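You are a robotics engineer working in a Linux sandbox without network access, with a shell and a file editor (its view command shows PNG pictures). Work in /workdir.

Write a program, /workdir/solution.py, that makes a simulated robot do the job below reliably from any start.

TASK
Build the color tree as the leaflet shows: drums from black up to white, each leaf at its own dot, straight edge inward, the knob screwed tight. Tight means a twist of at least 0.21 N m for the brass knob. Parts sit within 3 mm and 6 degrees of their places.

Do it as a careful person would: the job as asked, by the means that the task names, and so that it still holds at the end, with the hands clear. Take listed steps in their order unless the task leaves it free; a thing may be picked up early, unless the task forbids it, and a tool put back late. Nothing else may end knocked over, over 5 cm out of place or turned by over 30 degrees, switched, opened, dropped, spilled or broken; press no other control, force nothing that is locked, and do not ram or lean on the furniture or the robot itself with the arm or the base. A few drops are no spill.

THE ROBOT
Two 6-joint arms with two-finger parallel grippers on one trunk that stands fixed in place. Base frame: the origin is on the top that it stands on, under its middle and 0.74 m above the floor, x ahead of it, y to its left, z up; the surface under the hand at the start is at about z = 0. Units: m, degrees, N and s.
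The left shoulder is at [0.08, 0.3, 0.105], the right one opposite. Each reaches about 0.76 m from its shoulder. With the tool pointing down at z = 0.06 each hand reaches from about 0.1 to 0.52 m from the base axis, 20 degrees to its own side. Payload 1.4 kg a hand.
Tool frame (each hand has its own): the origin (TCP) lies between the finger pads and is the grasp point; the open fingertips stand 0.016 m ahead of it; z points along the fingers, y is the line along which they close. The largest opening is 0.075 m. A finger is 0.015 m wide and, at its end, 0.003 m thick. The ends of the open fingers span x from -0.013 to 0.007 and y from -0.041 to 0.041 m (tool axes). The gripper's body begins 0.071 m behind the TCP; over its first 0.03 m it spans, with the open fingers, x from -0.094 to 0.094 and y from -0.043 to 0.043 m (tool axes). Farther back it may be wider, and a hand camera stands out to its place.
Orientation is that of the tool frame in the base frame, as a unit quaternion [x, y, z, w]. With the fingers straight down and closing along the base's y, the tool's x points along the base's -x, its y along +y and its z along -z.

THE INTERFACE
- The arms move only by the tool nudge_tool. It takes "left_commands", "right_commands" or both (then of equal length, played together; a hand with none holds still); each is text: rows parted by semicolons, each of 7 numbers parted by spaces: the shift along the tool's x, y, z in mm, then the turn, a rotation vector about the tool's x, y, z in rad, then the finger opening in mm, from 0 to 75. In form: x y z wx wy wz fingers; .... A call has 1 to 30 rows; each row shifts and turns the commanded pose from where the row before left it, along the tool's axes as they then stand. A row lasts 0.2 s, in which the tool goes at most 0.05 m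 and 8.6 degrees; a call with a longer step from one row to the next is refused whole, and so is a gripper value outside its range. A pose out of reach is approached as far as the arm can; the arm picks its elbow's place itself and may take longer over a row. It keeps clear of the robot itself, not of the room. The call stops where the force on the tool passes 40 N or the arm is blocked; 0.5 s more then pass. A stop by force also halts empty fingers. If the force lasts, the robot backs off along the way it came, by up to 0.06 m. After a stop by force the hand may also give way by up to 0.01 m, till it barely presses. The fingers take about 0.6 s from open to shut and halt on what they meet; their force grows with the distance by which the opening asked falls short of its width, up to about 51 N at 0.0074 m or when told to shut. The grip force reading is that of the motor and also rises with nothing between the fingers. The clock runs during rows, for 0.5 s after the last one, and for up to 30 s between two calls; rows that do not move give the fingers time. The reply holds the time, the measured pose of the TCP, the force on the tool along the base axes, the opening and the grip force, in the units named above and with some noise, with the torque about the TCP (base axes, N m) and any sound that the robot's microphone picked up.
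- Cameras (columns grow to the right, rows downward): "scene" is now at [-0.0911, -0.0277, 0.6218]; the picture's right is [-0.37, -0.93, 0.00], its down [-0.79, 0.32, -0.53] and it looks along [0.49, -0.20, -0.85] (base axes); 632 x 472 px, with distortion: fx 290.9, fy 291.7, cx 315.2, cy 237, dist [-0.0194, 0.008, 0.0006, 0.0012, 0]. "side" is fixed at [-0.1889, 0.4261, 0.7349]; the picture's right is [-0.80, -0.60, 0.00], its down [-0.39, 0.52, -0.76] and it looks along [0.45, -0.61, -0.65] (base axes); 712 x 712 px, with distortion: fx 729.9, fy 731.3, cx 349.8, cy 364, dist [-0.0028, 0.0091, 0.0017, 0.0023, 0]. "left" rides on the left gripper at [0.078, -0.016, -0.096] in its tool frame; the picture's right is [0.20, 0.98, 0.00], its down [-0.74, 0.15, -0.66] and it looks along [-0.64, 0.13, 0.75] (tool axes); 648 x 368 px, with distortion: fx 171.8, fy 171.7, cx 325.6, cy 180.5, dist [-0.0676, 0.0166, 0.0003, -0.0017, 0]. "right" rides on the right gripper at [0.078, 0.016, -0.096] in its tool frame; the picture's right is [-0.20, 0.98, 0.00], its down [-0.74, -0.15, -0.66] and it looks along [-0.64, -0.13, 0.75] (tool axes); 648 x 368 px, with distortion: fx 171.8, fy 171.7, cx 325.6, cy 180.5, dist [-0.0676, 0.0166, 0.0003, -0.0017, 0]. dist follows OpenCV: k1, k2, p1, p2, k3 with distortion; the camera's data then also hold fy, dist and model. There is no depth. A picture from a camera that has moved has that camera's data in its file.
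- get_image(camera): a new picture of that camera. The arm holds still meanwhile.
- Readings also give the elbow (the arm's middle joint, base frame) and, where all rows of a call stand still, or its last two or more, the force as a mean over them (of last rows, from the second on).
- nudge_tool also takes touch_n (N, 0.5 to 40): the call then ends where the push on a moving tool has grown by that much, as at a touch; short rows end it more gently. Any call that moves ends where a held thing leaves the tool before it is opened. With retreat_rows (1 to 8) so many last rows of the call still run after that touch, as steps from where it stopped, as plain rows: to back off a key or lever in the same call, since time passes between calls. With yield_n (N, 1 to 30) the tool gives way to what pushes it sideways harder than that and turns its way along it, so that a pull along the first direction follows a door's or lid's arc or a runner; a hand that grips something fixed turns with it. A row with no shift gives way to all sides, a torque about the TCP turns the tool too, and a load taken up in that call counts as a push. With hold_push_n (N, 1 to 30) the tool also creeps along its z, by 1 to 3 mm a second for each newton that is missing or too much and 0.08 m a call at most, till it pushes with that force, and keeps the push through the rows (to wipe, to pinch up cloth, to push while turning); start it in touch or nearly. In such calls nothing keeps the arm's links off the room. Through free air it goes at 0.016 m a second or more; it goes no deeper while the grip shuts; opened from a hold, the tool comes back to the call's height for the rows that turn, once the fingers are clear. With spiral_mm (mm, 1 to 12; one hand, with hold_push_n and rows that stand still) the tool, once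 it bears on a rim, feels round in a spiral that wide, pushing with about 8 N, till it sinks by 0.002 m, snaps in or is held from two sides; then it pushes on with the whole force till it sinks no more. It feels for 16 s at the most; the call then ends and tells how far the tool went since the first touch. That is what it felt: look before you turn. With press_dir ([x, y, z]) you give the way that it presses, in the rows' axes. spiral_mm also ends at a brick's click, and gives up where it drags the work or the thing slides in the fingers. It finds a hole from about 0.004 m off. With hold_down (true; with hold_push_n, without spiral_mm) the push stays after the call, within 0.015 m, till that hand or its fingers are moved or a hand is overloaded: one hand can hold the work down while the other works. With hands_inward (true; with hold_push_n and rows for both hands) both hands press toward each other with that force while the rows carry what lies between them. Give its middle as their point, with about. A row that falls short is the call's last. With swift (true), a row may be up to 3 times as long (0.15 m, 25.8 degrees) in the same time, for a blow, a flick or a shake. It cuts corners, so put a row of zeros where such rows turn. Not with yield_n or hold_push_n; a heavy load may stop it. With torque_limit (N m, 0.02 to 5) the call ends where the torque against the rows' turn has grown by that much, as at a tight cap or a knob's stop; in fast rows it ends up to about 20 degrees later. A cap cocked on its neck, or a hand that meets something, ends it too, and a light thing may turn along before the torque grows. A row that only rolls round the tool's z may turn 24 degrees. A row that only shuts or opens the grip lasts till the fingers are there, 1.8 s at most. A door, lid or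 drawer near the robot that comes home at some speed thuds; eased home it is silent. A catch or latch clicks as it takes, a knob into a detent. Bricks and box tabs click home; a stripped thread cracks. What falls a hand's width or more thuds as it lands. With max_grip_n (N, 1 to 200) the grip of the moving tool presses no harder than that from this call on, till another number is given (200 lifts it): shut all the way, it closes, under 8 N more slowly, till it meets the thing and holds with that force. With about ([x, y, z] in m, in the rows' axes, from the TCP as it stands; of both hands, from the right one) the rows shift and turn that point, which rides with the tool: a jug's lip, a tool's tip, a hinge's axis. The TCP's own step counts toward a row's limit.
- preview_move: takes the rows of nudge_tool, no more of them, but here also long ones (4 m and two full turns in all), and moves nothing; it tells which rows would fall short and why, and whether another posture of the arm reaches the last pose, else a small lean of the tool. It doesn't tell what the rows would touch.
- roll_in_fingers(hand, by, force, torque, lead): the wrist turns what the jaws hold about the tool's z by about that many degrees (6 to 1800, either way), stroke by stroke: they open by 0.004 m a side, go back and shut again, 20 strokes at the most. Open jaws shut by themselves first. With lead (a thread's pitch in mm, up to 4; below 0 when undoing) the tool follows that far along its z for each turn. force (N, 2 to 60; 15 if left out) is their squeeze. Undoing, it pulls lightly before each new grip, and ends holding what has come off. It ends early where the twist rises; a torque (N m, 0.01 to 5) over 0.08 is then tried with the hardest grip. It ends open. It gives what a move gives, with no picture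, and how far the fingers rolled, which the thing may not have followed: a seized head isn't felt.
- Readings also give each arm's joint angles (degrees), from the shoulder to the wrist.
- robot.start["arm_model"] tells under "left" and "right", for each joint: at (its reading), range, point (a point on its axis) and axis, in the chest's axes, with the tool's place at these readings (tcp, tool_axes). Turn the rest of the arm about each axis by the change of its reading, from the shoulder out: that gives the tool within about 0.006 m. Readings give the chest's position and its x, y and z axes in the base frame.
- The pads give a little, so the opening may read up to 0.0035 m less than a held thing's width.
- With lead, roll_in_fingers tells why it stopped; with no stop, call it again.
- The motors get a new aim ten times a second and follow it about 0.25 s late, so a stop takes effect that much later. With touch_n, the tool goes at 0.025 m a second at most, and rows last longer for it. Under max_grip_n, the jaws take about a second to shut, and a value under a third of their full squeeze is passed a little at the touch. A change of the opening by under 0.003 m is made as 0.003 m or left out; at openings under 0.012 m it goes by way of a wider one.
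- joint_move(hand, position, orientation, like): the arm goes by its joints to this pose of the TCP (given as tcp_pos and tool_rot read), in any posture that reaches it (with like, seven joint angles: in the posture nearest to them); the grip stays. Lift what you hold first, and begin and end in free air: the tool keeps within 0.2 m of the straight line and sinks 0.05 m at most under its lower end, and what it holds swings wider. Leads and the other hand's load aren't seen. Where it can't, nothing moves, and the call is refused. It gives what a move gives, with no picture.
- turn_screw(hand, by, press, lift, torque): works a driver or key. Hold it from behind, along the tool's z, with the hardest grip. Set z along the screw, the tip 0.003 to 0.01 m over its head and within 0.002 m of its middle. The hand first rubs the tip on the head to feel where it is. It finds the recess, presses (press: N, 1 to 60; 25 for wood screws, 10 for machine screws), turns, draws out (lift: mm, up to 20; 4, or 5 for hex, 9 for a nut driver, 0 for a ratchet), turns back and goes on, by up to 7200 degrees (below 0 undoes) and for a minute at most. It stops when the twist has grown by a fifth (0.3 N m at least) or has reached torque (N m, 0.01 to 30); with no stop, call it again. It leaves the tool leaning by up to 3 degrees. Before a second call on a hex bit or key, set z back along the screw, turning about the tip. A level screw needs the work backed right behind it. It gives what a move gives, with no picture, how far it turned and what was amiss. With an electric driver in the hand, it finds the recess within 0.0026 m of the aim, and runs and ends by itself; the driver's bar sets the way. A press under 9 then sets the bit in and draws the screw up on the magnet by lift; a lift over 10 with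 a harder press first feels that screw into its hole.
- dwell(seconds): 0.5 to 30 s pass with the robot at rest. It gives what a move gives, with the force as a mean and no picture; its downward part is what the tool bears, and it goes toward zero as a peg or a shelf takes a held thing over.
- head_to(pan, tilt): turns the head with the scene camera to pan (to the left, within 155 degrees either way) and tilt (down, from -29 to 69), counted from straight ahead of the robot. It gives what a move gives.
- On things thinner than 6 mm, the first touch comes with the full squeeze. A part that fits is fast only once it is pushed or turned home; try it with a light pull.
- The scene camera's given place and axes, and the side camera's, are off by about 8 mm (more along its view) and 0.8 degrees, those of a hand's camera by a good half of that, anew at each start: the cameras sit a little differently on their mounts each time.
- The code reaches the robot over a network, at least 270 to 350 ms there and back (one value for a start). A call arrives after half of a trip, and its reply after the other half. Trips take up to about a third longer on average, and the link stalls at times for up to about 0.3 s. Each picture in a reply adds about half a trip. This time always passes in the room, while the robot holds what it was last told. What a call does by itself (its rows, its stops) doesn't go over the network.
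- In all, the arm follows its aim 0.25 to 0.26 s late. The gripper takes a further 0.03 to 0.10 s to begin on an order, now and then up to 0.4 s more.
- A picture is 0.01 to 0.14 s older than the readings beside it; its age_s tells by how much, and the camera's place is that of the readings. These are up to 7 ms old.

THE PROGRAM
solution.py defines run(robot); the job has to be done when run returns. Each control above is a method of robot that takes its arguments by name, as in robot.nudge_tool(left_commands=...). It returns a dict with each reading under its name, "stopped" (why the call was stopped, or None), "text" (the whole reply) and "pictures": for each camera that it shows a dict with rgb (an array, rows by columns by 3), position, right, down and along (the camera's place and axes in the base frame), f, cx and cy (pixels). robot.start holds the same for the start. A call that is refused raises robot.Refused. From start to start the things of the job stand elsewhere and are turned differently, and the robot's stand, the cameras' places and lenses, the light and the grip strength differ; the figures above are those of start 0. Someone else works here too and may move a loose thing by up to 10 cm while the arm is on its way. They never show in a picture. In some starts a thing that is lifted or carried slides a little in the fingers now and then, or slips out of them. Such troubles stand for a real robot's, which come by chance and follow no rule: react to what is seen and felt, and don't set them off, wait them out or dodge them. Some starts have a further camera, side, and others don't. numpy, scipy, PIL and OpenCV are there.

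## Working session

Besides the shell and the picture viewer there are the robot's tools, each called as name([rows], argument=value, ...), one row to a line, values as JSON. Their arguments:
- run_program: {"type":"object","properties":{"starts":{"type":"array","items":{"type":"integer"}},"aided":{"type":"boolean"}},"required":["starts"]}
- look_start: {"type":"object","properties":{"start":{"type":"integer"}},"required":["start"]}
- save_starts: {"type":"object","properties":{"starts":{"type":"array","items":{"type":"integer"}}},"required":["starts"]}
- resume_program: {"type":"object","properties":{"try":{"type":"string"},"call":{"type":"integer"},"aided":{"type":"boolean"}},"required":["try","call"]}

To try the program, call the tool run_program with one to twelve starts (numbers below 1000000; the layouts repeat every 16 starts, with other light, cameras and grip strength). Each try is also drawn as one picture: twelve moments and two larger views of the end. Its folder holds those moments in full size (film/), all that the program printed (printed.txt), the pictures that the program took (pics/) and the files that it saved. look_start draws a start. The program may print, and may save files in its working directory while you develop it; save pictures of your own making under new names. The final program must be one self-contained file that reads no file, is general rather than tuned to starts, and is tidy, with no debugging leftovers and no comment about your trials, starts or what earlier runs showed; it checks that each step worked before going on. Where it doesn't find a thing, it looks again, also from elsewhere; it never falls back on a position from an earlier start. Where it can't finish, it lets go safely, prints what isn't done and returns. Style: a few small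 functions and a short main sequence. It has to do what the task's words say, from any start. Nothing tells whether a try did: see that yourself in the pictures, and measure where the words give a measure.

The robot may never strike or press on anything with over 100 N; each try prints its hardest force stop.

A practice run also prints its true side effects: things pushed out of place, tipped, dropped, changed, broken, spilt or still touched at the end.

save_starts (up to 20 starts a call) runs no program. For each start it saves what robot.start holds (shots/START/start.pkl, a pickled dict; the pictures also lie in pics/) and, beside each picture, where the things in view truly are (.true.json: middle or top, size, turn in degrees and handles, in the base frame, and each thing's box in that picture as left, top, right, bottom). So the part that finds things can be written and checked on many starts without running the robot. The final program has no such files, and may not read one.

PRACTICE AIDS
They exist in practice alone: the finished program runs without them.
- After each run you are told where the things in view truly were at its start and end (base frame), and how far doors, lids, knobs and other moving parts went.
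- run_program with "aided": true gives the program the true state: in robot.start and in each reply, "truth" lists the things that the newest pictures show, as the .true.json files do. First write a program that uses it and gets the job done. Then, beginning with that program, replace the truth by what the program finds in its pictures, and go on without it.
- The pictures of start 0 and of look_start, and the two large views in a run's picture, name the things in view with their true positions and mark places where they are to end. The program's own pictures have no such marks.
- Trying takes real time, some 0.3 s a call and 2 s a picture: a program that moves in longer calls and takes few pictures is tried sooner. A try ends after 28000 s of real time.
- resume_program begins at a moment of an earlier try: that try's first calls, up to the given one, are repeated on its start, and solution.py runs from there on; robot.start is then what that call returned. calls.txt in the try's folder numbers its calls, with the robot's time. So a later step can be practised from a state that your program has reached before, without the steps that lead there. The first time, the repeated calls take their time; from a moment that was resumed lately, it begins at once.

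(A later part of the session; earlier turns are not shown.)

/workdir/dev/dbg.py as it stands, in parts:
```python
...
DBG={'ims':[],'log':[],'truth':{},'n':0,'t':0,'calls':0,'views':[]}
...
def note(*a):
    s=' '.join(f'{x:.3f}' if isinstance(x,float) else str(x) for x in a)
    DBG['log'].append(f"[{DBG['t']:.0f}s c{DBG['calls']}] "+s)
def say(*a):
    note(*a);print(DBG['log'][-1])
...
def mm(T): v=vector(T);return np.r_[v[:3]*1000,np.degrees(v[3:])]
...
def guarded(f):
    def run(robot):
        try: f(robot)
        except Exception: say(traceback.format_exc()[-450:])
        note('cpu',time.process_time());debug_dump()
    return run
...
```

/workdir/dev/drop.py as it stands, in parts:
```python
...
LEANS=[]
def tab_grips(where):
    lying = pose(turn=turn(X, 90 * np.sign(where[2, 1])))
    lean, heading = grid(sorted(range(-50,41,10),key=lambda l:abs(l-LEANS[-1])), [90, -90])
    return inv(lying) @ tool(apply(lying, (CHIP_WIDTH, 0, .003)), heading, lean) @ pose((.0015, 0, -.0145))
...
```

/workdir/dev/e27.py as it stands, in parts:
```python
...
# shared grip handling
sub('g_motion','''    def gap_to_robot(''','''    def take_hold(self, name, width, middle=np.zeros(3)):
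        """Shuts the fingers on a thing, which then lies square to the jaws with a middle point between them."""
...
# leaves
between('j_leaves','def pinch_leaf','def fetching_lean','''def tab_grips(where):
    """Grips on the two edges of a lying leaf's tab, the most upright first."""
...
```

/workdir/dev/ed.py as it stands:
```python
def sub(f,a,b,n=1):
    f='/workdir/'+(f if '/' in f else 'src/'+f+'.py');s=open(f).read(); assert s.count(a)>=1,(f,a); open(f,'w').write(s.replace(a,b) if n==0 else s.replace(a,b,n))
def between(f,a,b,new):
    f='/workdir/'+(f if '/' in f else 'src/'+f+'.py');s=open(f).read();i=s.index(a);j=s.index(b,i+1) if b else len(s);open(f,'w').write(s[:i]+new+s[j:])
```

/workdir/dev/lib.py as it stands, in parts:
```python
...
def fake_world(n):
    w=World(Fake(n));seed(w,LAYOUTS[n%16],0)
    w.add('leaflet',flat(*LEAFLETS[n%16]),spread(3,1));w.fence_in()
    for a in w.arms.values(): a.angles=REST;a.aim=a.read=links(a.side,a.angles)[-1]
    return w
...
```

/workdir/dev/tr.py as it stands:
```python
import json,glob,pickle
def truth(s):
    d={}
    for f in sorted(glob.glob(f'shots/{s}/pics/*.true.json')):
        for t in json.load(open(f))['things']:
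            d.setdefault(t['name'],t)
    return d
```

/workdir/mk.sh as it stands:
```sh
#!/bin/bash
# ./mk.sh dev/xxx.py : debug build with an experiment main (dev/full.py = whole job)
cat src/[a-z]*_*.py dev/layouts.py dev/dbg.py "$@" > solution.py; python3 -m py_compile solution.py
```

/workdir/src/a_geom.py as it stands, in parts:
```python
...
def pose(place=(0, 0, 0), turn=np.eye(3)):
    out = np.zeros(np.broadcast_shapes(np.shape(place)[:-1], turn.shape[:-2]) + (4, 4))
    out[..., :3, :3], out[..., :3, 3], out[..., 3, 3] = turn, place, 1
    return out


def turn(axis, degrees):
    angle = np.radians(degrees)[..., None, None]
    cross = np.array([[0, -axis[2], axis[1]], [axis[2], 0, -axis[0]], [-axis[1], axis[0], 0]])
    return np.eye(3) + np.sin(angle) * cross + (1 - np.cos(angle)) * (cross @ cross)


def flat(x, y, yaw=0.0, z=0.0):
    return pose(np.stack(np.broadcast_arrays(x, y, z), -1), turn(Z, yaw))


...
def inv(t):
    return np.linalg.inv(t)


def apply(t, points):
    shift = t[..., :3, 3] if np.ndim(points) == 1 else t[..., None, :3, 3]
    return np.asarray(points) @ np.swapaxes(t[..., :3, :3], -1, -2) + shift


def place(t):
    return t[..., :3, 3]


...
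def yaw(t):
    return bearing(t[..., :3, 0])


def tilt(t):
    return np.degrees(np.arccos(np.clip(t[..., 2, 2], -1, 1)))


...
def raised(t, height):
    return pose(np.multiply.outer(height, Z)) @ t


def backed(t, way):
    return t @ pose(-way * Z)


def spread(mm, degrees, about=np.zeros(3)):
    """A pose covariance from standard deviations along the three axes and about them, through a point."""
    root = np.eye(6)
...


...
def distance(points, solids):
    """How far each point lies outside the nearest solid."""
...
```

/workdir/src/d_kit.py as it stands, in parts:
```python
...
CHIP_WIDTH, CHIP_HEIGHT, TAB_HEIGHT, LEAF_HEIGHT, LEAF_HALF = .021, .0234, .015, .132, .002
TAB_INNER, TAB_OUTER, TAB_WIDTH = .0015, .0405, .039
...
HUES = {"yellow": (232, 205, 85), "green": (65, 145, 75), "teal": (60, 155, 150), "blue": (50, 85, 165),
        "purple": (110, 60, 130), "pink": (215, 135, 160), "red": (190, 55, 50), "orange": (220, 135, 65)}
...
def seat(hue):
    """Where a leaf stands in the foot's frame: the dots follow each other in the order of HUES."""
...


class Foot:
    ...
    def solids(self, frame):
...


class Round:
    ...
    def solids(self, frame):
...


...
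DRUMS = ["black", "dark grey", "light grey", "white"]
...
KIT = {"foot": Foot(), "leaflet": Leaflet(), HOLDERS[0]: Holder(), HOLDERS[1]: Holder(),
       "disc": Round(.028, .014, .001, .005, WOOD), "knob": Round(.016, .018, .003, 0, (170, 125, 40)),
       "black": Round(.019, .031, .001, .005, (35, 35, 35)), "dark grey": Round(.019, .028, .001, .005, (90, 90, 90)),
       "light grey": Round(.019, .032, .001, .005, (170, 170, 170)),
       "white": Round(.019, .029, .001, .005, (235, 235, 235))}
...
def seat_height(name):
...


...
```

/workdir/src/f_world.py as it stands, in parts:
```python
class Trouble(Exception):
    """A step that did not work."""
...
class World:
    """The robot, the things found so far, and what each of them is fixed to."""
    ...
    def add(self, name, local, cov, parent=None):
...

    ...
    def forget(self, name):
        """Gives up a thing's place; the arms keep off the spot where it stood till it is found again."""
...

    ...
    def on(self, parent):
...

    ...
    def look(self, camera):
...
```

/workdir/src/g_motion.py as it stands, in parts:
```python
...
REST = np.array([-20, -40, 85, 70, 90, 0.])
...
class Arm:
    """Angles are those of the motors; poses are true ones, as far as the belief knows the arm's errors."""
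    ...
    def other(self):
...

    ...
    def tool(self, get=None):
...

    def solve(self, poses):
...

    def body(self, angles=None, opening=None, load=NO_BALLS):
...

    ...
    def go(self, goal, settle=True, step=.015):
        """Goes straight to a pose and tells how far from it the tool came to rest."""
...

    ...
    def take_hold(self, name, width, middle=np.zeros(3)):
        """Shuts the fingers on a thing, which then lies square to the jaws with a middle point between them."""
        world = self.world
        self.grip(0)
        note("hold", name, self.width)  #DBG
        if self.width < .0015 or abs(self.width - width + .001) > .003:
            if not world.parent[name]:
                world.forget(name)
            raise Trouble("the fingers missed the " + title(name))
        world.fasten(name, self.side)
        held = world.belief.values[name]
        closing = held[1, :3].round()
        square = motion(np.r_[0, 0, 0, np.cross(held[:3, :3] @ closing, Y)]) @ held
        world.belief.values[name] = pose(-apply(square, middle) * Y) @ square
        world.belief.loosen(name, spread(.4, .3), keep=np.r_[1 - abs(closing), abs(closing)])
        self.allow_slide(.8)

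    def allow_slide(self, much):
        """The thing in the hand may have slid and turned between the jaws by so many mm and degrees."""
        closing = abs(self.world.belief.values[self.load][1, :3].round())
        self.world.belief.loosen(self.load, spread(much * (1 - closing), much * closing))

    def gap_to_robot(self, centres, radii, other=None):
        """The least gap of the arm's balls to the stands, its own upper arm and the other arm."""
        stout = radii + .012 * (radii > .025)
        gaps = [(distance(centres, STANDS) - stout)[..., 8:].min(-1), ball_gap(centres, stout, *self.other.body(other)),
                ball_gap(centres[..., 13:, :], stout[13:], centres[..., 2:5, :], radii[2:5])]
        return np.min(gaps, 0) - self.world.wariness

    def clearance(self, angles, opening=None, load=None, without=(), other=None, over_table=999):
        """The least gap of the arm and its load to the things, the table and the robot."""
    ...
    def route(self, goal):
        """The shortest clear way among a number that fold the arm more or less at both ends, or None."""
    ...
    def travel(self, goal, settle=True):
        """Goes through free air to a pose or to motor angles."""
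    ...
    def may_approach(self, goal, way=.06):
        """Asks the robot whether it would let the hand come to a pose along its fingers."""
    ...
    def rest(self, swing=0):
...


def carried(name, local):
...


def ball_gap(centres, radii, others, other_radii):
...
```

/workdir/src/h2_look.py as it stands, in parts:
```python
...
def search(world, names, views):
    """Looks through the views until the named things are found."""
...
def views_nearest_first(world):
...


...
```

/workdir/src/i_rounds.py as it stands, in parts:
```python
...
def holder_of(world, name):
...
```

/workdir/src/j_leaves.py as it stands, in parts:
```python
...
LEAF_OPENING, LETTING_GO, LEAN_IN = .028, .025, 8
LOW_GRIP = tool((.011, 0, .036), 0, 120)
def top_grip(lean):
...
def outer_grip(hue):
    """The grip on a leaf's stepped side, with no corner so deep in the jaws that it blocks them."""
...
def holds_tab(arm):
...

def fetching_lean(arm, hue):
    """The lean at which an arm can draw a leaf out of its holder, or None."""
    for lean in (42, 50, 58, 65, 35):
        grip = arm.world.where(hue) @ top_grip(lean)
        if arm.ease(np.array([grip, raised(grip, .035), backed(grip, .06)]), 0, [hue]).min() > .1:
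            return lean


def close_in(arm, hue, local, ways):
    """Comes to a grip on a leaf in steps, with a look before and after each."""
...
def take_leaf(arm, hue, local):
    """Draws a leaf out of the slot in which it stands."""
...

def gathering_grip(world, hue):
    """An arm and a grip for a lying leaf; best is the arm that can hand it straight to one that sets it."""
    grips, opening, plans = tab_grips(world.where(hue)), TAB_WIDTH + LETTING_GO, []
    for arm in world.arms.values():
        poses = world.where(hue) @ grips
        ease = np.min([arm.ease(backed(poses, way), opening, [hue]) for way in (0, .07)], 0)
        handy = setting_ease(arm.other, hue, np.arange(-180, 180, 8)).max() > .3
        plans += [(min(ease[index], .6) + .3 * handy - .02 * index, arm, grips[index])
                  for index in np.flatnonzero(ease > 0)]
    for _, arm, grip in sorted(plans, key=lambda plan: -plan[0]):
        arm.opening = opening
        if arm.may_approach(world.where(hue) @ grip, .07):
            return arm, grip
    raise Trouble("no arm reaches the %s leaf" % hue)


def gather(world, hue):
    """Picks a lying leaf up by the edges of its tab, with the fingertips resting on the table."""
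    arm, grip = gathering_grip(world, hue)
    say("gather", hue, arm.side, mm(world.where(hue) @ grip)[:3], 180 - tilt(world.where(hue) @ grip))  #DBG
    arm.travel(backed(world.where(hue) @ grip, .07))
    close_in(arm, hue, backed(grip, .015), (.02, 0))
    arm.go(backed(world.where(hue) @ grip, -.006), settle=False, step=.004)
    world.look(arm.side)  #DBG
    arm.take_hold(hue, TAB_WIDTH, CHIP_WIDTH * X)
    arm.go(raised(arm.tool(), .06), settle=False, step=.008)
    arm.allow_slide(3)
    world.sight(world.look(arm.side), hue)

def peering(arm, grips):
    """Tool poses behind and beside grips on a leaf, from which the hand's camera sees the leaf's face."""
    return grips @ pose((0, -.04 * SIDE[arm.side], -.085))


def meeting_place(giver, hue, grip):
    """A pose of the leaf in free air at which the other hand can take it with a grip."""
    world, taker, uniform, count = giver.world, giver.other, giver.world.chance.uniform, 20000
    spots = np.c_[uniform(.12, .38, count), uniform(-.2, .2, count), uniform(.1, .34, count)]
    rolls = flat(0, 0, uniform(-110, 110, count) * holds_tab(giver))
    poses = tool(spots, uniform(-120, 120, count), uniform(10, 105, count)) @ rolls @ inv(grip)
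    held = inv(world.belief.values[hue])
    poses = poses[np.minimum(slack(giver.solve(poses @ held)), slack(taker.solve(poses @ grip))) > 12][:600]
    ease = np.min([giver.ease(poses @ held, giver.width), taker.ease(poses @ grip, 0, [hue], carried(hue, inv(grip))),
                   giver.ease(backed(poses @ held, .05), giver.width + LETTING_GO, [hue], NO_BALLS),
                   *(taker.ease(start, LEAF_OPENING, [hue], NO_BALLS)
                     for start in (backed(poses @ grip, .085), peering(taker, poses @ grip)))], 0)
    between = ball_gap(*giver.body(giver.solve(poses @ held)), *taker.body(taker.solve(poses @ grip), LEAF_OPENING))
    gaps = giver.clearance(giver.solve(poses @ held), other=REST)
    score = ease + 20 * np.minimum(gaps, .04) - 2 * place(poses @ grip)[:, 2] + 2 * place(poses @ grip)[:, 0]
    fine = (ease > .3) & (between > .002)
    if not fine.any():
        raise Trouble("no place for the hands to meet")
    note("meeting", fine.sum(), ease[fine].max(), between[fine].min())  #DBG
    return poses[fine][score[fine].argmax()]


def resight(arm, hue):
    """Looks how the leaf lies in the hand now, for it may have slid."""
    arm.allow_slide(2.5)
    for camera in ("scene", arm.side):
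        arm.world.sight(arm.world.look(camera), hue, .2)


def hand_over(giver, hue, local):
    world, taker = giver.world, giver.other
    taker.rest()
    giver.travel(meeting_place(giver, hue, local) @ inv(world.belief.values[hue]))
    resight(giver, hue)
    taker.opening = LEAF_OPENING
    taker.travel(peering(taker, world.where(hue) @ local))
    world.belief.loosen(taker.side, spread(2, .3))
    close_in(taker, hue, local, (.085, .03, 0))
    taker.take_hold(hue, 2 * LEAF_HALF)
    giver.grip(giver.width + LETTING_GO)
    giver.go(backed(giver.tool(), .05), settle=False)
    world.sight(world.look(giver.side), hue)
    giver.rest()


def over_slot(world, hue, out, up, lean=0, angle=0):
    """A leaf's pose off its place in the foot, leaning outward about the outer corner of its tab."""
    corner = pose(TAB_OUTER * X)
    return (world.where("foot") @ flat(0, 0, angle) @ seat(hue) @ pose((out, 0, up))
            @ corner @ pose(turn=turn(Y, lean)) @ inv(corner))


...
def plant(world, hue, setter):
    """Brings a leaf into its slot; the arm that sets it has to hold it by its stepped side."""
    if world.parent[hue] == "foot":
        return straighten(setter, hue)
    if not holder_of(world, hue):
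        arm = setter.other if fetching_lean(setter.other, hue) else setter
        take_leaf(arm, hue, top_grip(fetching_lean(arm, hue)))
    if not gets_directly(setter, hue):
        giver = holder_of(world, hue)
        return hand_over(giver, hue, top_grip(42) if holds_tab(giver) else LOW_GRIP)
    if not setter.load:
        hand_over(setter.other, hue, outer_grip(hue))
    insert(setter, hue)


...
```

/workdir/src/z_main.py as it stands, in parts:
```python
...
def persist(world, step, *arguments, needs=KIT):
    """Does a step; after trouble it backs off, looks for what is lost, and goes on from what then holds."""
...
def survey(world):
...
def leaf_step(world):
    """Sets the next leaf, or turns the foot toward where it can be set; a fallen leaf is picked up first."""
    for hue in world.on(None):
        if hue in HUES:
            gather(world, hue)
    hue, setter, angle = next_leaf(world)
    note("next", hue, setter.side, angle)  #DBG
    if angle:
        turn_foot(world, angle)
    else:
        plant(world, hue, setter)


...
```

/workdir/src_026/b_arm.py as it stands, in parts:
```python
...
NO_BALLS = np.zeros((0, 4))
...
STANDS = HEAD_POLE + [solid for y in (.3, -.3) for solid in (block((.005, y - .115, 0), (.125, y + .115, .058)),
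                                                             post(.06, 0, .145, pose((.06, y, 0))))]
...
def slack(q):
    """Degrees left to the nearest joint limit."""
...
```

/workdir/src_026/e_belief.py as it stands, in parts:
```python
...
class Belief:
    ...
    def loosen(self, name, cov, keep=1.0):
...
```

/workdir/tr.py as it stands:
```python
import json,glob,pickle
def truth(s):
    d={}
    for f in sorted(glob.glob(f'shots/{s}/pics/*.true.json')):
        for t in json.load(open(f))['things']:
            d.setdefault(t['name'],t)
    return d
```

```bash
cd /workdir/dev && python3 - <<'EOF'
from ed import *
between('g_motion','    def allow_slide(self, much):','    def gap_to_robot','''    def holds_edges(self):
        return self.load in HUES and self.width > TAB_WIDTH / 2

    def allow_slide(self, much):
        """The thing in the hand may have slid and turned by so many mm and degrees, and more if it can droop."""
        held = self.world.belief.values[self.load]
        closing = abs(held[1, :3].round())
        degrees = much * (4 if self.holds_edges() else 1)
        self.world.belief.loosen(self.load, spread(much * (1 - closing), degrees * closing, place(inv(held))))

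''')
sub('g_motion','''            if not world.parent[name]:
                world.forget(name)
            raise''','''            if not world.parent[name]:
                world.forget(name)
            elif self.other.load == name:
                self.other.allow_slide(5)
            raise''')
between('j_leaves','def tab_grips(where):','def fetching_lean','''def edge_grips(hue, where):
    """Grips on the two edges of a lying leaf, at its tab or its top row, as (liking, grip, width, middle)."""
    lying, top = pose(turn=turn(X, 90 * np.sign(where[2, 1]))), KIT[hue].widths[-1]
    ends = (TAB_WIDTH, (CHIP_WIDTH, 0, .003)), (top, (top / 2, 0, LEAF_HEIGHT - .008))
    for (width, middle), lean, heading in itertools.product(ends, range(-20, 31, 10), (90, -90)):
        if width < .065:
            grip = inv(lying) @ tool(apply(lying, middle), heading, lean) @ pose((.0015, 0, -.0145))
            yield -abs(lean + 5) / 250 - 10 * width, grip, width, middle


''')
between('j_leaves','def gathering_grip(world, hue):','def peering','''def gathering_grip(world, hue):
    """The best arm and edge grip for a lying leaf."""
    where, plans = world.where(hue), []
    for arm, (liking, grip, width, middle) in itertools.product(world.arms.values(), edge_grips(hue, where)):
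        ease = arm.ease(np.array([where @ grip, backed(where @ grip, .07)]), width + LETTING_GO, [hue]).min()
        plans += [(min(ease, .6) + liking, arm, grip, width, middle)] * int(ease > 0)
    for _, arm, grip, width, middle in sorted(plans, key=lambda plan: -plan[0]):
        arm.opening = min(width + LETTING_GO, .075)
        if arm.may_approach(where @ grip, .07):
            return arm, grip, width, middle
    raise Trouble("no arm reaches the %s leaf" % hue)


def gather(world, hue):
    """Picks a lying leaf up by its edges, with the fingertips resting on the table."""
    arm, grip, width, middle = gathering_grip(world, hue)
    say("gather", hue, arm.side, middle[2], mm(world.where(hue) @ grip)[:3], 180 - tilt(world.where(hue) @ grip))  #DBG
    arm.travel(backed(world.where(hue) @ grip, .07))
    close_in(arm, hue, backed(grip, .015), (.02, 0))
    arm.go(backed(world.where(hue) @ grip, -.006), settle=False, step=.004)
    world.look(arm.side)  #DBG
    arm.take_hold(hue, width, middle)
    arm.go(raised(arm.tool(), .06), settle=False, step=.008)
    resight(arm, hue)


''')
sub('j_leaves','holds_tab(giver))','giver.holds_edges())')
sub('j_leaves','''    world.belief.loosen(taker.side, spread(2, .3))
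''','''    world.belief.loosen(taker.side, spread(2, .3))
    giver.allow_slide(1)
''')
sub('j_leaves','''def over_slot(world''','''def relay(giver, hue):
    """Hands a leaf over by its other end, so that its stepped side is free for the giver to take."""
    held_low = place(inv(giver.world.belief.values[hue]))[2] < LEAF_HEIGHT / 2
    hand_over(giver, hue, top_grip(42) if held_low else LOW_GRIP)


def over_slot(world''')
sub('j_leaves','''        giver = holder_of(world, hue)
        return hand_over(giver, hue, top_grip(42) if holds_tab(giver) else LOW_GRIP)
''','''        return relay(holder_of(world, hue), hue)
''')
sub('z_main','''    for hue in world.on(None):
        if hue in HUES:
            gather(world, hue)
''','''    for hue in HUES:
        if not world.parent[hue]:
            gather(world, hue)
        if holder_of(world, hue) and holder_of(world, hue).holds_edges():
            relay(holder_of(world, hue), hue)
''')
EOF
cd /workdir; grep -n "holds_tab\|tab_grips" src/* ; cat dev/t57.py
```

```text
from lib import *
for r,hue in (('026_start85','teal'),('026_start95','purple')):
    V=load_views(r);v=V[max(V.keys())];w,view=restore(v);view.truth=v['truth'];w.fence_in()
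    for h in HUES:
        t=time.process_time();poses,sc=leaf_chances(w,view,h);print(h,len(poses),sc.max(initial=-9).round(2),round(time.process_time()-t,1),end='; ')
    recognise(w,view);print(DBG['log'][-2:]);print(apply(w.where(hue),KIT[hue].corners.max(0)/2)*1000,yaw(w.where(hue)),w.where(hue)[2,:3],v['truth'][NAMES[hue]])
    sheet([cv2.imdecode(i,1) for i in DBG['ims']],2,sc=2)
    grips=tab_grips(w.where(hue))
    for arm in w.arms.values():
        poses=w.where(hue)@grips
        print(arm.side,np.min([arm.ease(backed(poses, way), .064, [hue]) for way in (0, .07)], 0).round(1))
        for k in (0,1):
            w.belief.values['tmp']=keep=w.belief.values[hue];w.parent[hue]=arm.side;w.belief.values[hue]=inv(grips[k]);arm.width=.038
            for g in (outer_grip(hue),top_grip(42)):
                try:
                    T=meeting_place(arm,hue,g);print('   ',DBG['log'][-1],place(T)*1000,'normal',T[:3,1])
                except Trouble as e: print(e)
            w.parent[hue]=None;w.belief.values[hue]=keep;arm.width=.0
```

```bash
cd /workdir && cat > dev/t62.py <<'EOF'
from lib import *
w=fake_world(int(sys.argv[1]))
for d in DRUMS: w.add(d,pose(Z*seat_height(d)),spread(1,1),'foot')
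hue=sys.argv[2]
for face in (90,-90):
  where=pose(turn=turn(X,face))
  for liking,grip,width,middle in edge_grips(hue,where):
    out=[]
    for arm in w.arms.values():
        keep=w.belief.values[hue],w.parent[hue];w.parent[hue]=arm.side;w.belief.values[hue]=inv(grip);arm.width=width-.001
        g=top_grip(42) if place(grip)[2]<LEAF_HEIGHT/2 else LOW_GRIP
        try:
            T=meeting_place(arm,hue,g);out.append(DBG['log'][-1][16:]+' z%.2f n%.1f'%(place(T@g)[2],T[2,1]))
        except Trouble as e: out.append('NONE')
        w.belief.values[hue],w.parent[hue]=keep;arm.width=0
    print(face,middle[2],round(liking,2),(where@grip)[:3,2].round(1),out)
EOF
time python3 dev/t62.py 1 orange | head -60
```

```text
90 0.003 -0.45 [-0.  -0.3 -0.9] ['6 1.000 0.095 z0.24 n0.8', 'NONE']
90 0.003 -0.45 [-0.   0.3 -0.9] ['122 1.000 0.025 z0.15 n0.8', '21 1.000 0.025 z0.12 n0.8']
90 0.003 -0.41 [-0.  -0.2 -1. ] ['22 1.000 0.094 z0.26 n0.6', '7 0.902 0.094 z0.17 n0.6']
90 0.003 -0.41 [-0.   0.2 -1. ] ['118 1.000 0.045 z0.15 n0.6', '15 1.000 0.045 z0.16 n0.6']
90 0.003 -0.41 [ 0.  0. -1.] ['33 1.000 0.076 z0.24 n0.7', '13 1.000 0.074 z0.17 n0.4']
90 0.003 -0.41 [ 0. -0. -1.] ['126 1.000 0.061 z0.24 n0.6', '2 0.884 0.061 z0.17 n0.5']
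90 0.003 -0.45 [ 0.   0.2 -1. ] ['41 1.000 0.057 z0.25 n0.8', '35 1.000 0.052 z0.12 n1.0']
90 0.003 -0.45 [ 0.  -0.2 -1. ] ['116 1.000 0.073 z0.24 n0.7', '1 0.557 0.073 z0.17 n0.4']
90 0.003 -0.49 [ 0.   0.3 -0.9] ['40 1.000 0.037 z0.22 n0.7', '42 1.000 0.029 z0.13 n0.8']
90 0.003 -0.49 [ 0.  -0.3 -0.9] ['100 1.000 0.085 z0.12 n0.8', 'NONE']
90 0.003 -0.53 [ 0.   0.5 -0.9] ['30 1.000 0.016 z0.27 n0.6', '78 1.000 0.006 z0.13 n0.9']
90 0.003 -0.53 [ 0.  -0.5 -0.9] ['135 1.000 0.092 z0.17 n0.9', 'NONE']
90 0.124 -0.48 [-0.  -0.3 -0.9] ['132 1.000 0.005 z0.18 n0.6', '12 1.000 0.005 z0.17 n0.4']
90 0.124 -0.48 [-0.   0.3 -0.9] ['176 1.000 0.062 z0.23 n-0.1', '1 0.438 0.062 z0.13 n0.9']
90 0.124 -0.44 [-0.  -0.2 -1. ] ['125 1.000 0.017 z0.11 n0.5', '14 1.000 0.017 z0.19 n0.6']
90 0.124 -0.44 [-0.   0.2 -1. ] ['169 1.000 0.061 z0.23 n0.3', 'NONE']
90 0.124 -0.44 [ 0.  0. -1.] ['105 1.000 0.029 z0.12 n0.5', '18 1.000 0.029 z0.13 n0.9']
90 0.124 -0.44 [ 0. -0. -1.] ['165 1.000 0.058 z0.21 n0.1', 'NONE']
90 0.124 -0.48 [ 0.   0.2 -1. ] ['78 1.000 0.041 z0.15 n0.3', '29 1.000 0.041 z0.15 n0.6']
90 0.124 -0.48 [ 0.  -0.2 -1. ] ['162 1.000 0.041 z0.12 n0.6', 'NONE']
90 0.124 -0.52 [ 0.   0.3 -0.9] ['64 1.000 0.051 z0.13 n0.7', '29 1.000 0.051 z0.21 n1.0']
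90 0.124 -0.52 [ 0.  -0.3 -0.9] ['191 1.000 0.026 z0.22 n0.7', 'NONE']
90 0.124 -0.56 [ 0.   0.5 -0.9] ['51 1.000 0.057 z0.10 n0.7', '39 1.000 0.057 z0.22 n0.7']
90 0.124 -0.56 [ 0.  -0.5 -0.9] ['191 1.000 0.015 z0.18 n0.5', 'NONE']
-90 0.003 -0.45 [-0.  -0.3 -0.9] ['17 1.000 0.025 z0.18 n-0.5', '137 1.000 0.025 z0.16 n-0.4']
-90 0.003 -0.45 [-0.   0.3 -0.9] ['NONE', '21 1.000 0.095 z0.24 n-0.8']
-90 0.003 -0.41 [-0.  -0.2 -1. ] ['5 1.000 0.045 z0.23 n-0.6', '141 1.000 0.045 z0.15 n-0.6']
-90 0.003 -0.41 [-0.   0.2 -1. ] ['1 0.561 0.094 z0.19 n-0.5', '31 1.000 0.094 z0.21 n-0.7']
-90 0.003 -0.41 [ 0.  0. -1.] ['2 0.548 0.061 z0.14 n-1.0', '125 1.000 0.061 z0.19 n-0.5']
-90 0.003 -0.41 [ 0. -0. -1.] ['5 0.862 0.074 z0.20 n-0.5', '61 1.000 0.076 z0.17 n-0.6']
-90 0.003 -0.45 [ 0.   0.2 -1. ] ['NONE', '146 1.000 0.073 z0.22 n-0.6']
-90 0.003 -0.45 [ 0.  -0.2 -1. ] ['9 1.000 0.052 z0.17 n-0.5', '58 1.000 0.057 z0.18 n-0.8']
-90 0.003 -0.49 [ 0.   0.3 -0.9] ['1 0.406 0.085 z0.19 n-0.5', '125 1.000 0.085 z0.23 n-0.5']
-90 0.003 -0.49 [ 0.  -0.3 -0.9] ['25 1.000 0.029 z0.20 n-0.9', '69 1.000 0.035 z0.14 n-0.7']
-90 0.003 -0.53 [ 0.   0.5 -0.9] ['NONE', '102 1.000 0.092 z0.17 n-1.0']
-90 0.003 -0.53 [ 0.  -0.5 -0.9] ['47 1.000 0.006 z0.18 n-0.7', '66 1.000 0.016 z0.13 n-0.9']
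-90 0.124 -0.48 [-0.  -0.3 -0.9] ['1 0.376 0.062 z0.12 n-0.7', '176 1.000 0.062 z0.15 n-0.3']
-90 0.124 -0.48 [-0.   0.3 -0.9] ['8 1.000 0.005 z0.19 n-0.6', '127 1.000 0.005 z0.23 n-0.4']
-90 0.124 -0.44 [-0.  -0.2 -1. ] ['NONE', '169 1.000 0.061 z0.12 n-0.6']
-90 0.124 -0.44 [-0.   0.2 -1. ] ['3 1.000 0.017 z0.20 n-0.6', '120 1.000 0.017 z0.20 n-0.6']
-90 0.124 -0.44 [ 0.  0. -1.] ['NONE', '189 1.000 0.058 z0.11 n-0.5']
-90 0.124 -0.44 [ 0. -0. -1.] ['11 1.000 0.029 z0.21 n-0.5', '100 1.000 0.029 z0.18 n-0.5']
-90 0.124 -0.48 [ 0.   0.2 -1. ] ['NONE', '194 1.000 0.041 z0.19 n-0.2']
-90 0.124 -0.48 [ 0.  -0.2 -1. ] ['16 1.000 0.041 z0.16 n-0.8', '79 1.000 0.041 z0.10 n-0.3']
-90 0.124 -0.52 [ 0.   0.3 -0.9] ['NONE', '215 1.000 0.026 z0.17 n-0.6']
-90 0.124 -0.52 [ 0.  -0.3 -0.9] ['16 1.000 0.051 z0.16 n-0.6', '66 1.000 0.051 z0.16 n-0.3']
-90 0.124 -0.56 [ 0.   0.5 -0.9] ['NONE', '220 1.000 0.015 z0.20 n-0.9']
-90 0.124 -0.56 [ 0.  -0.5 -0.9] ['30 1.000 0.057 z0.19 n-0.9', '44 1.000 0.057 z0.10 n-0.2']
real	0m37.754s
user	0m36.287s
sys	0m1.584s
```

```bash
cd /workdir && cat > dev/t63.py <<'EOF'
from lib import *
w=fake_world(int(sys.argv[1]))
for d in DRUMS: w.add(d,pose(Z*seat_height(d)),spread(1,1),'foot')
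hue=sys.argv[2]
def probe(giver,hue,grip,R,L0,L1,count=20000,H=120):
    world, taker, uniform = giver.world, giver.other, giver.world.chance.uniform
    spots = np.c_[uniform(.12, .38, count), uniform(-.2, .2, count), uniform(.1, .34, count)]
    rolls = flat(0, 0, uniform(-R, R, count))
    poses = tool(spots, uniform(-H, H, count), uniform(L0, L1, count)) @ rolls @ inv(grip)
    held = inv(world.belief.values[hue])
    poses = poses[np.minimum(slack(giver.solve(poses @ held)), slack(taker.solve(poses @ grip))) > 12];n=len(poses);poses=poses[:600]
    ease = np.array([giver.ease(poses @ held, giver.width), taker.ease(poses @ grip, 0, [hue], carried(hue, inv(grip))),
                   giver.ease(backed(poses @ held, .05), giver.width + LETTING_GO, [hue], NO_BALLS),
                   *(taker.ease(start, LEAF_OPENING, [hue], NO_BALLS)
                     for start in (backed(poses @ grip, .085), peering(taker, poses @ grip)))])
    between = ball_gap(*giver.body(giver.solve(poses @ held)), *taker.body(taker.solve(poses @ grip), LEAF_OPENING))
    return n,(ease>.3).sum(1).tolist(),int((between>.002).sum()),int(((ease.min(0)>.3)&(between>.002)).sum())
where=pose(turn=turn(X,90));arm=w.arms['right']
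for liking,grip,width,middle in edge_grips(hue,where):
    keep=w.belief.values[hue],w.parent[hue];w.parent[hue]=arm.side;w.belief.values[hue]=inv(grip);arm.width=width-.001
    g=top_grip(42) if place(grip)[2]<LEAF_HEIGHT/2 else LOW_GRIP
    print(middle[2],(where@grip)[:3,2].round(1),probe(arm,hue,g,110,10,105),probe(arm,hue,g,180,-20,130,60000,180))
    w.belief.values[hue],w.parent[hue]=keep;arm.width=0
EOF
time python3 dev/t63.py 1 orange | head -60
```

```text
0.003 [-0.  -0.3 -0.9] (23, [16, 16, 12, 8, 6], 23, 0) (63, [42, 31, 36, 11, 7], 63, 1)
0.003 [-0.   0.3 -0.9] (123, [85, 89, 69, 64, 57], 123, 30) (255, [137, 187, 132, 77, 66], 255, 31)
0.003 [-0.  -0.2 -1. ] (60, [30, 43, 22, 35, 25], 60, 4) (116, [70, 66, 69, 31, 25], 116, 6)
0.003 [-0.   0.2 -1. ] (75, [52, 59, 42, 29, 25], 75, 13) (151, [69, 115, 57, 36, 33], 151, 9)
0.003 [ 0.  0. -1.] (112, [60, 84, 44, 72, 58], 112, 20) (200, [110, 130, 101, 89, 78], 200, 20)
0.003 [ 0. -0. -1.] (46, [32, 34, 25, 19, 10], 46, 3) (77, [52, 60, 43, 20, 14], 77, 8)
0.003 [ 0.   0.2 -1. ] (184, [95, 136, 93, 93, 79], 184, 24) (342, [166, 235, 158, 151, 132], 342, 32)
0.003 [ 0.  -0.2 -1. ] (34, [22, 23, 14, 7, 5], 34, 0) (40, [21, 24, 16, 8, 6], 40, 0)
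0.003 [ 0.   0.3 -0.9] (298, [148, 210, 165, 157, 142], 297, 49) (561, [280, 360, 294, 237, 228], 560, 65)
0.003 [ 0.  -0.3 -0.9] (9, [7, 5, 3, 1, 1], 9, 0) (17, [13, 6, 12, 2, 0], 17, 0)
0.003 [ 0.   0.5 -0.9] (412, [249, 282, 249, 220, 195], 410, 75) (738, [319, 403, 337, 236, 221], 598, 82)
0.003 [ 0.  -0.5 -0.9] (4, [3, 3, 2, 1, 1], 4, 1) (18, [12, 7, 8, 1, 0], 18, 0)
0.124 [-0.  -0.3 -0.9] (61, [50, 48, 38, 29, 21], 61, 8) (219, [143, 139, 123, 71, 70], 219, 23)
0.124 [-0.   0.3 -0.9] (35, [13, 27, 7, 17, 14], 35, 1) (48, [13, 31, 14, 17, 15], 48, 3)
0.124 [-0.  -0.2 -1. ] (80, [60, 57, 47, 35, 24], 80, 8) (205, [146, 144, 126, 62, 52], 205, 18)
0.124 [-0.   0.2 -1. ] (20, [10, 13, 2, 8, 9], 20, 0) (34, [8, 26, 5, 19, 12], 34, 0)
0.124 [ 0.  0. -1.] (118, [94, 81, 78, 54, 40], 118, 15) (227, [157, 144, 131, 91, 79], 227, 25)
0.124 [ 0. -0. -1.] (8, [3, 8, 1, 4, 3], 8, 0) (49, [20, 32, 10, 19, 19], 49, 0)
0.124 [ 0.   0.2 -1. ] (169, [136, 121, 95, 71, 58], 169, 21) (259, [196, 194, 149, 114, 95], 259, 44)
0.124 [ 0.  -0.2 -1. ] (14, [8, 7, 2, 6, 3], 14, 0) (46, [24, 32, 15, 13, 11], 46, 2)
0.124 [ 0.   0.3 -0.9] (238, [178, 169, 143, 115, 80], 238, 23) (269, [181, 202, 138, 124, 103], 269, 35)
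0.124 [ 0.  -0.3 -0.9] (2, [2, 1, 1, 0, 0], 2, 0) (47, [13, 27, 12, 16, 18], 46, 2)
0.124 [ 0.   0.5 -0.9] (344, [257, 240, 223, 171, 127], 344, 53) (284, [213, 205, 156, 135, 112], 284, 40)
0.124 [ 0.  -0.5 -0.9] (1, [0, 1, 0, 0, 1], 1, 0) (52, [16, 24, 16, 15, 12], 48, 1)
real	0m19.704s
user	0m18.746s
sys	0m1.091s
```

```bash
cd /workdir/dev && python3 - <<'EOF'
from ed import *
between('j_leaves','def meeting_place(giver, hue, grip):','def resight','''def meeting_places(giver, hue, held, width, grip):
    """Poses of a leaf in free air at which the giver's grip on it and the other hand's both suit, the best first."""
    taker, uniform, count = giver.other, giver.world.chance.uniform, 20000
    spots = np.c_[uniform(.12, .38, count), uniform(-.2, .2, count), uniform(.1, .34, count)]
    rolls = flat(0, 0, uniform(-110, 110, count) * (width > TAB_WIDTH / 2))
    poses = tool(spots, uniform(-120, 120, count), uniform(10, 105, count)) @ rolls @ inv(grip)
    poses = poses[np.minimum(slack(giver.solve(poses @ held)), slack(taker.solve(poses @ grip))) > 12][:600]
    giving, taking, load = poses @ held, poses @ grip, carried(hue, inv(held))
    ease = np.min([giver.ease(giving, width, [hue], load), taker.ease(taking, 0, [hue], carried(hue, inv(grip))),
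                   giver.ease(backed(giving, .05), width + LETTING_GO, [hue], NO_BALLS),
                   taker.ease(backed(taking, .085), LEAF_OPENING, [hue], NO_BALLS),
                   taker.ease(peering(taker, taking), LEAF_OPENING, [hue], NO_BALLS)], 0)
    between = ball_gap(*giver.body(giver.solve(giving), width), *taker.body(taker.solve(taking), LEAF_OPENING))
    gaps = giver.clearance(giver.solve(giving), width, load, [hue], REST)
    score = ease + 20 * np.minimum(gaps, .04) + 2 * place(taking) @ (X - Z)
    fine = (ease > .3) & (between > .002)
    note("meeting", fine.sum(), ease[fine].max(initial=0), between[fine].min(initial=9))  #DBG
    return poses[fine][np.argsort(-score[fine])]


''')
sub('j_leaves','''    world, taker = giver.world, giver.other
    taker.rest()
    giver.travel(meeting_place(giver, hue, local) @ inv(world.belief.values[hue]))
''','''    world, taker, held = giver.world, giver.other, inv(giver.world.belief.values[hue])
    taker.rest()
    places = meeting_places(giver, hue, held, giver.width, local)
    if not len(places):
        raise Trouble("no place for the hands to meet")
    giver.travel(places[0] @ held)
''')
between('j_leaves','def relay(giver, hue):','def over_slot','''def relay(giver, hue):
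    hand_over(giver, hue, opposite_grip(inv(giver.world.belief.values[hue])))


''')
sub('j_leaves','''def edge_grips(''','''def opposite_grip(grip):
    """A grip at a leaf's other end, which leaves its stepped side free."""
    return top_grip(42) if place(grip)[2] < LEAF_HEIGHT / 2 else LOW_GRIP


def edge_grips(''')
sub('j_leaves','''        if arm.may_approach(where @ grip, .07):
''','''        if len(meeting_places(arm, hue, grip, width, opposite_grip(grip))) > 3 and arm.may_approach(where @ grip, .07):
''')
sub('j_leaves','"""The best arm and edge grip for a lying leaf."""','"""The best arm and edge grip for a lying leaf, of those from which it can be handed over."""')
EOF
cd /workdir; cat > dev/t64.py <<'EOF'
from lib import *
import collections
rng=np.random.default_rng(0);res=[]
Arm.may_approach=lambda *a:True
for n in range(int(sys.argv[1]),16,2):
    w=fake_world(n)
    for d in DRUMS: w.add(d,pose(Z*seat_height(d)),spread(1,1),'foot')
    for h in ('blue','green','teal'): w.add(h,seat(h),spread(1,1),'foot')
    w.belief.values['foot']=w.belief.values['foot']@flat(0,0,rng.uniform(0,360));k=0
    while k<8:
        hue=str(rng.choice(['orange','purple','yellow','pink','red']));keep=w.parent.pop(hue),w.belief.values[hue];leaf=KIT[hue]
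        face=rng.choice([90,-90]);T=flat(rng.uniform(.14,.36),rng.uniform(-.4,.35),rng.uniform(0,360),.002)@pose(turn=turn(X,face))@pose(-LEAF_MIDDLE)
        if not(distance(apply(T,leaf.balls[:,:3]),w.solids()+STANDS).min()<.008 or not min(w.across)<place(T)[1]<max(w.across)):
            k+=1;w.add(hue,T,spread(1,1))
            try: arm,grip,width,middle=gathering_grip(w,hue);res.append(('tab' if middle[2]<.05 else 'top',round(180-tilt(T@grip))))
            except Trouble: res.append('none');print(n,hue,place(T@pose(LEAF_MIDDLE)).round(2),face,round(yaw(T)))
        w.parent[hue],w.belief.values[hue]=keep
print(collections.Counter(res))
EOF
(python3 dev/t64.py 0 > /tmp/a.txt 2>&1 &) ; time python3 dev/t64.py 1 | head -30; sleep 5; cat /tmp/a.txt
```

```text
9 yellow [ 0.22 -0.22  0.  ] 90 106
11 yellow [ 0.31 -0.15  0.  ] -90 88
13 yellow [0.16 0.09 0.  ] 90 -102
Counter({('tab', 10): 32, ('tab', 20): 9, ('top', 10): 7, ('tab', 30): 4, ('tab', 0): 4, ('top', 20): 3, 'none': 3, ('top', 0): 2})
4 yellow [0.36 0.19 0.  ] 90 175
10 yellow [0.2 0.3 0. ] 90 150
12 yellow [ 0.36 -0.09  0.  ] 90 66
12 yellow [0.22 0.15 0.  ] -90 -147
Counter({('tab', 10): 26, ('tab', 0): 13, ('top', 10): 8, ('top', 0): 6, ('tab', 20): 4, 'none': 4, ('tab', 30): 2, ('top', 30): 1})
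real	0m37.905s
user	0m36.510s
sys	0m0.939s
```

```bash
cd /workdir && cat > dev/drop.py <<'EOF'
def drop(world,arm):
    hue=arm.load;u=world.chance.uniform;arm.other.rest()
    for _ in range(300):
        spot=np.array([u(.15,.33),u(-.25,.2),u(.03,.07)])
        if distance(spot*[1,1,0],world.solids([hue]))<.075: continue
        T=pose(spot,turn(Z,u(-180,180))@turn(X,u(-25,25))@turn(Y,u(-30,30)))@pose((-.03,0,0))@inv(world.belief.values[hue])
        if arm.ease(T[None],0)[0]>.3 and arm.route(arm.solve(T)) is not None: break
    with contextlib.suppress(Trouble,world.robot.Refused): arm.travel(T,settle=False)
    world.forget(hue);arm.grip(.05)
    with contextlib.suppress(Trouble,world.robot.Refused): arm.go(backed(arm.tool(),.05),settle=False)
WANT=[]
_edge_grips=edge_grips
def edge_grips(hue,where):
    for liking,grip,width,middle in _edge_grips(hue,where):
        yield liking+.5*((middle[2]>.05)==len(WANT)%2),grip,width,middle
def cycle(world,hue):
    if not world.parent[hue]: gather(world,hue)
    if holder_of(world,hue).holds_edges(): relay(holder_of(world,hue),hue)
    say('relayed',hue)
def run(robot):
    world=World(robot);world.chance=np.random.default_rng(int(abs(robot.start['left_tcp_pos'][0])*1e4))
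    survey(world)
    for hue in world.chance.permutation(list(HUES))[:2]:
        hue=str(hue);arm=next(a for a in world.arms.values() if fetching_lean(a,hue))
        persist(world,lambda w:take_leaf(arm,hue,top_grip(fetching_lean(arm,hue))))
        for k in range(3):
            WANT.append(0)
            drop(world,holder_of(world,hue))
            persist(world,cycle,hue)
        persist(world,lambda w:hand_over(holder_of(w,hue),hue,outer_grip(hue)));say('outer')
        drop(world,holder_of(world,hue));search(world,KIT,views_nearest_first(world))
run=guarded(run)
EOF
timeout 500 python3 dev/smoke.py 8 2>&1 | tail -8 | cut -c1-200; ./mk.sh dev/drop.py
```

```text
[1415s c588] tighten right 20 92.005 -90.000
[1829s c735] tight 2164.224 0.000
The colour tree is built.
layout 8 robot time 1835 cpu 57
```

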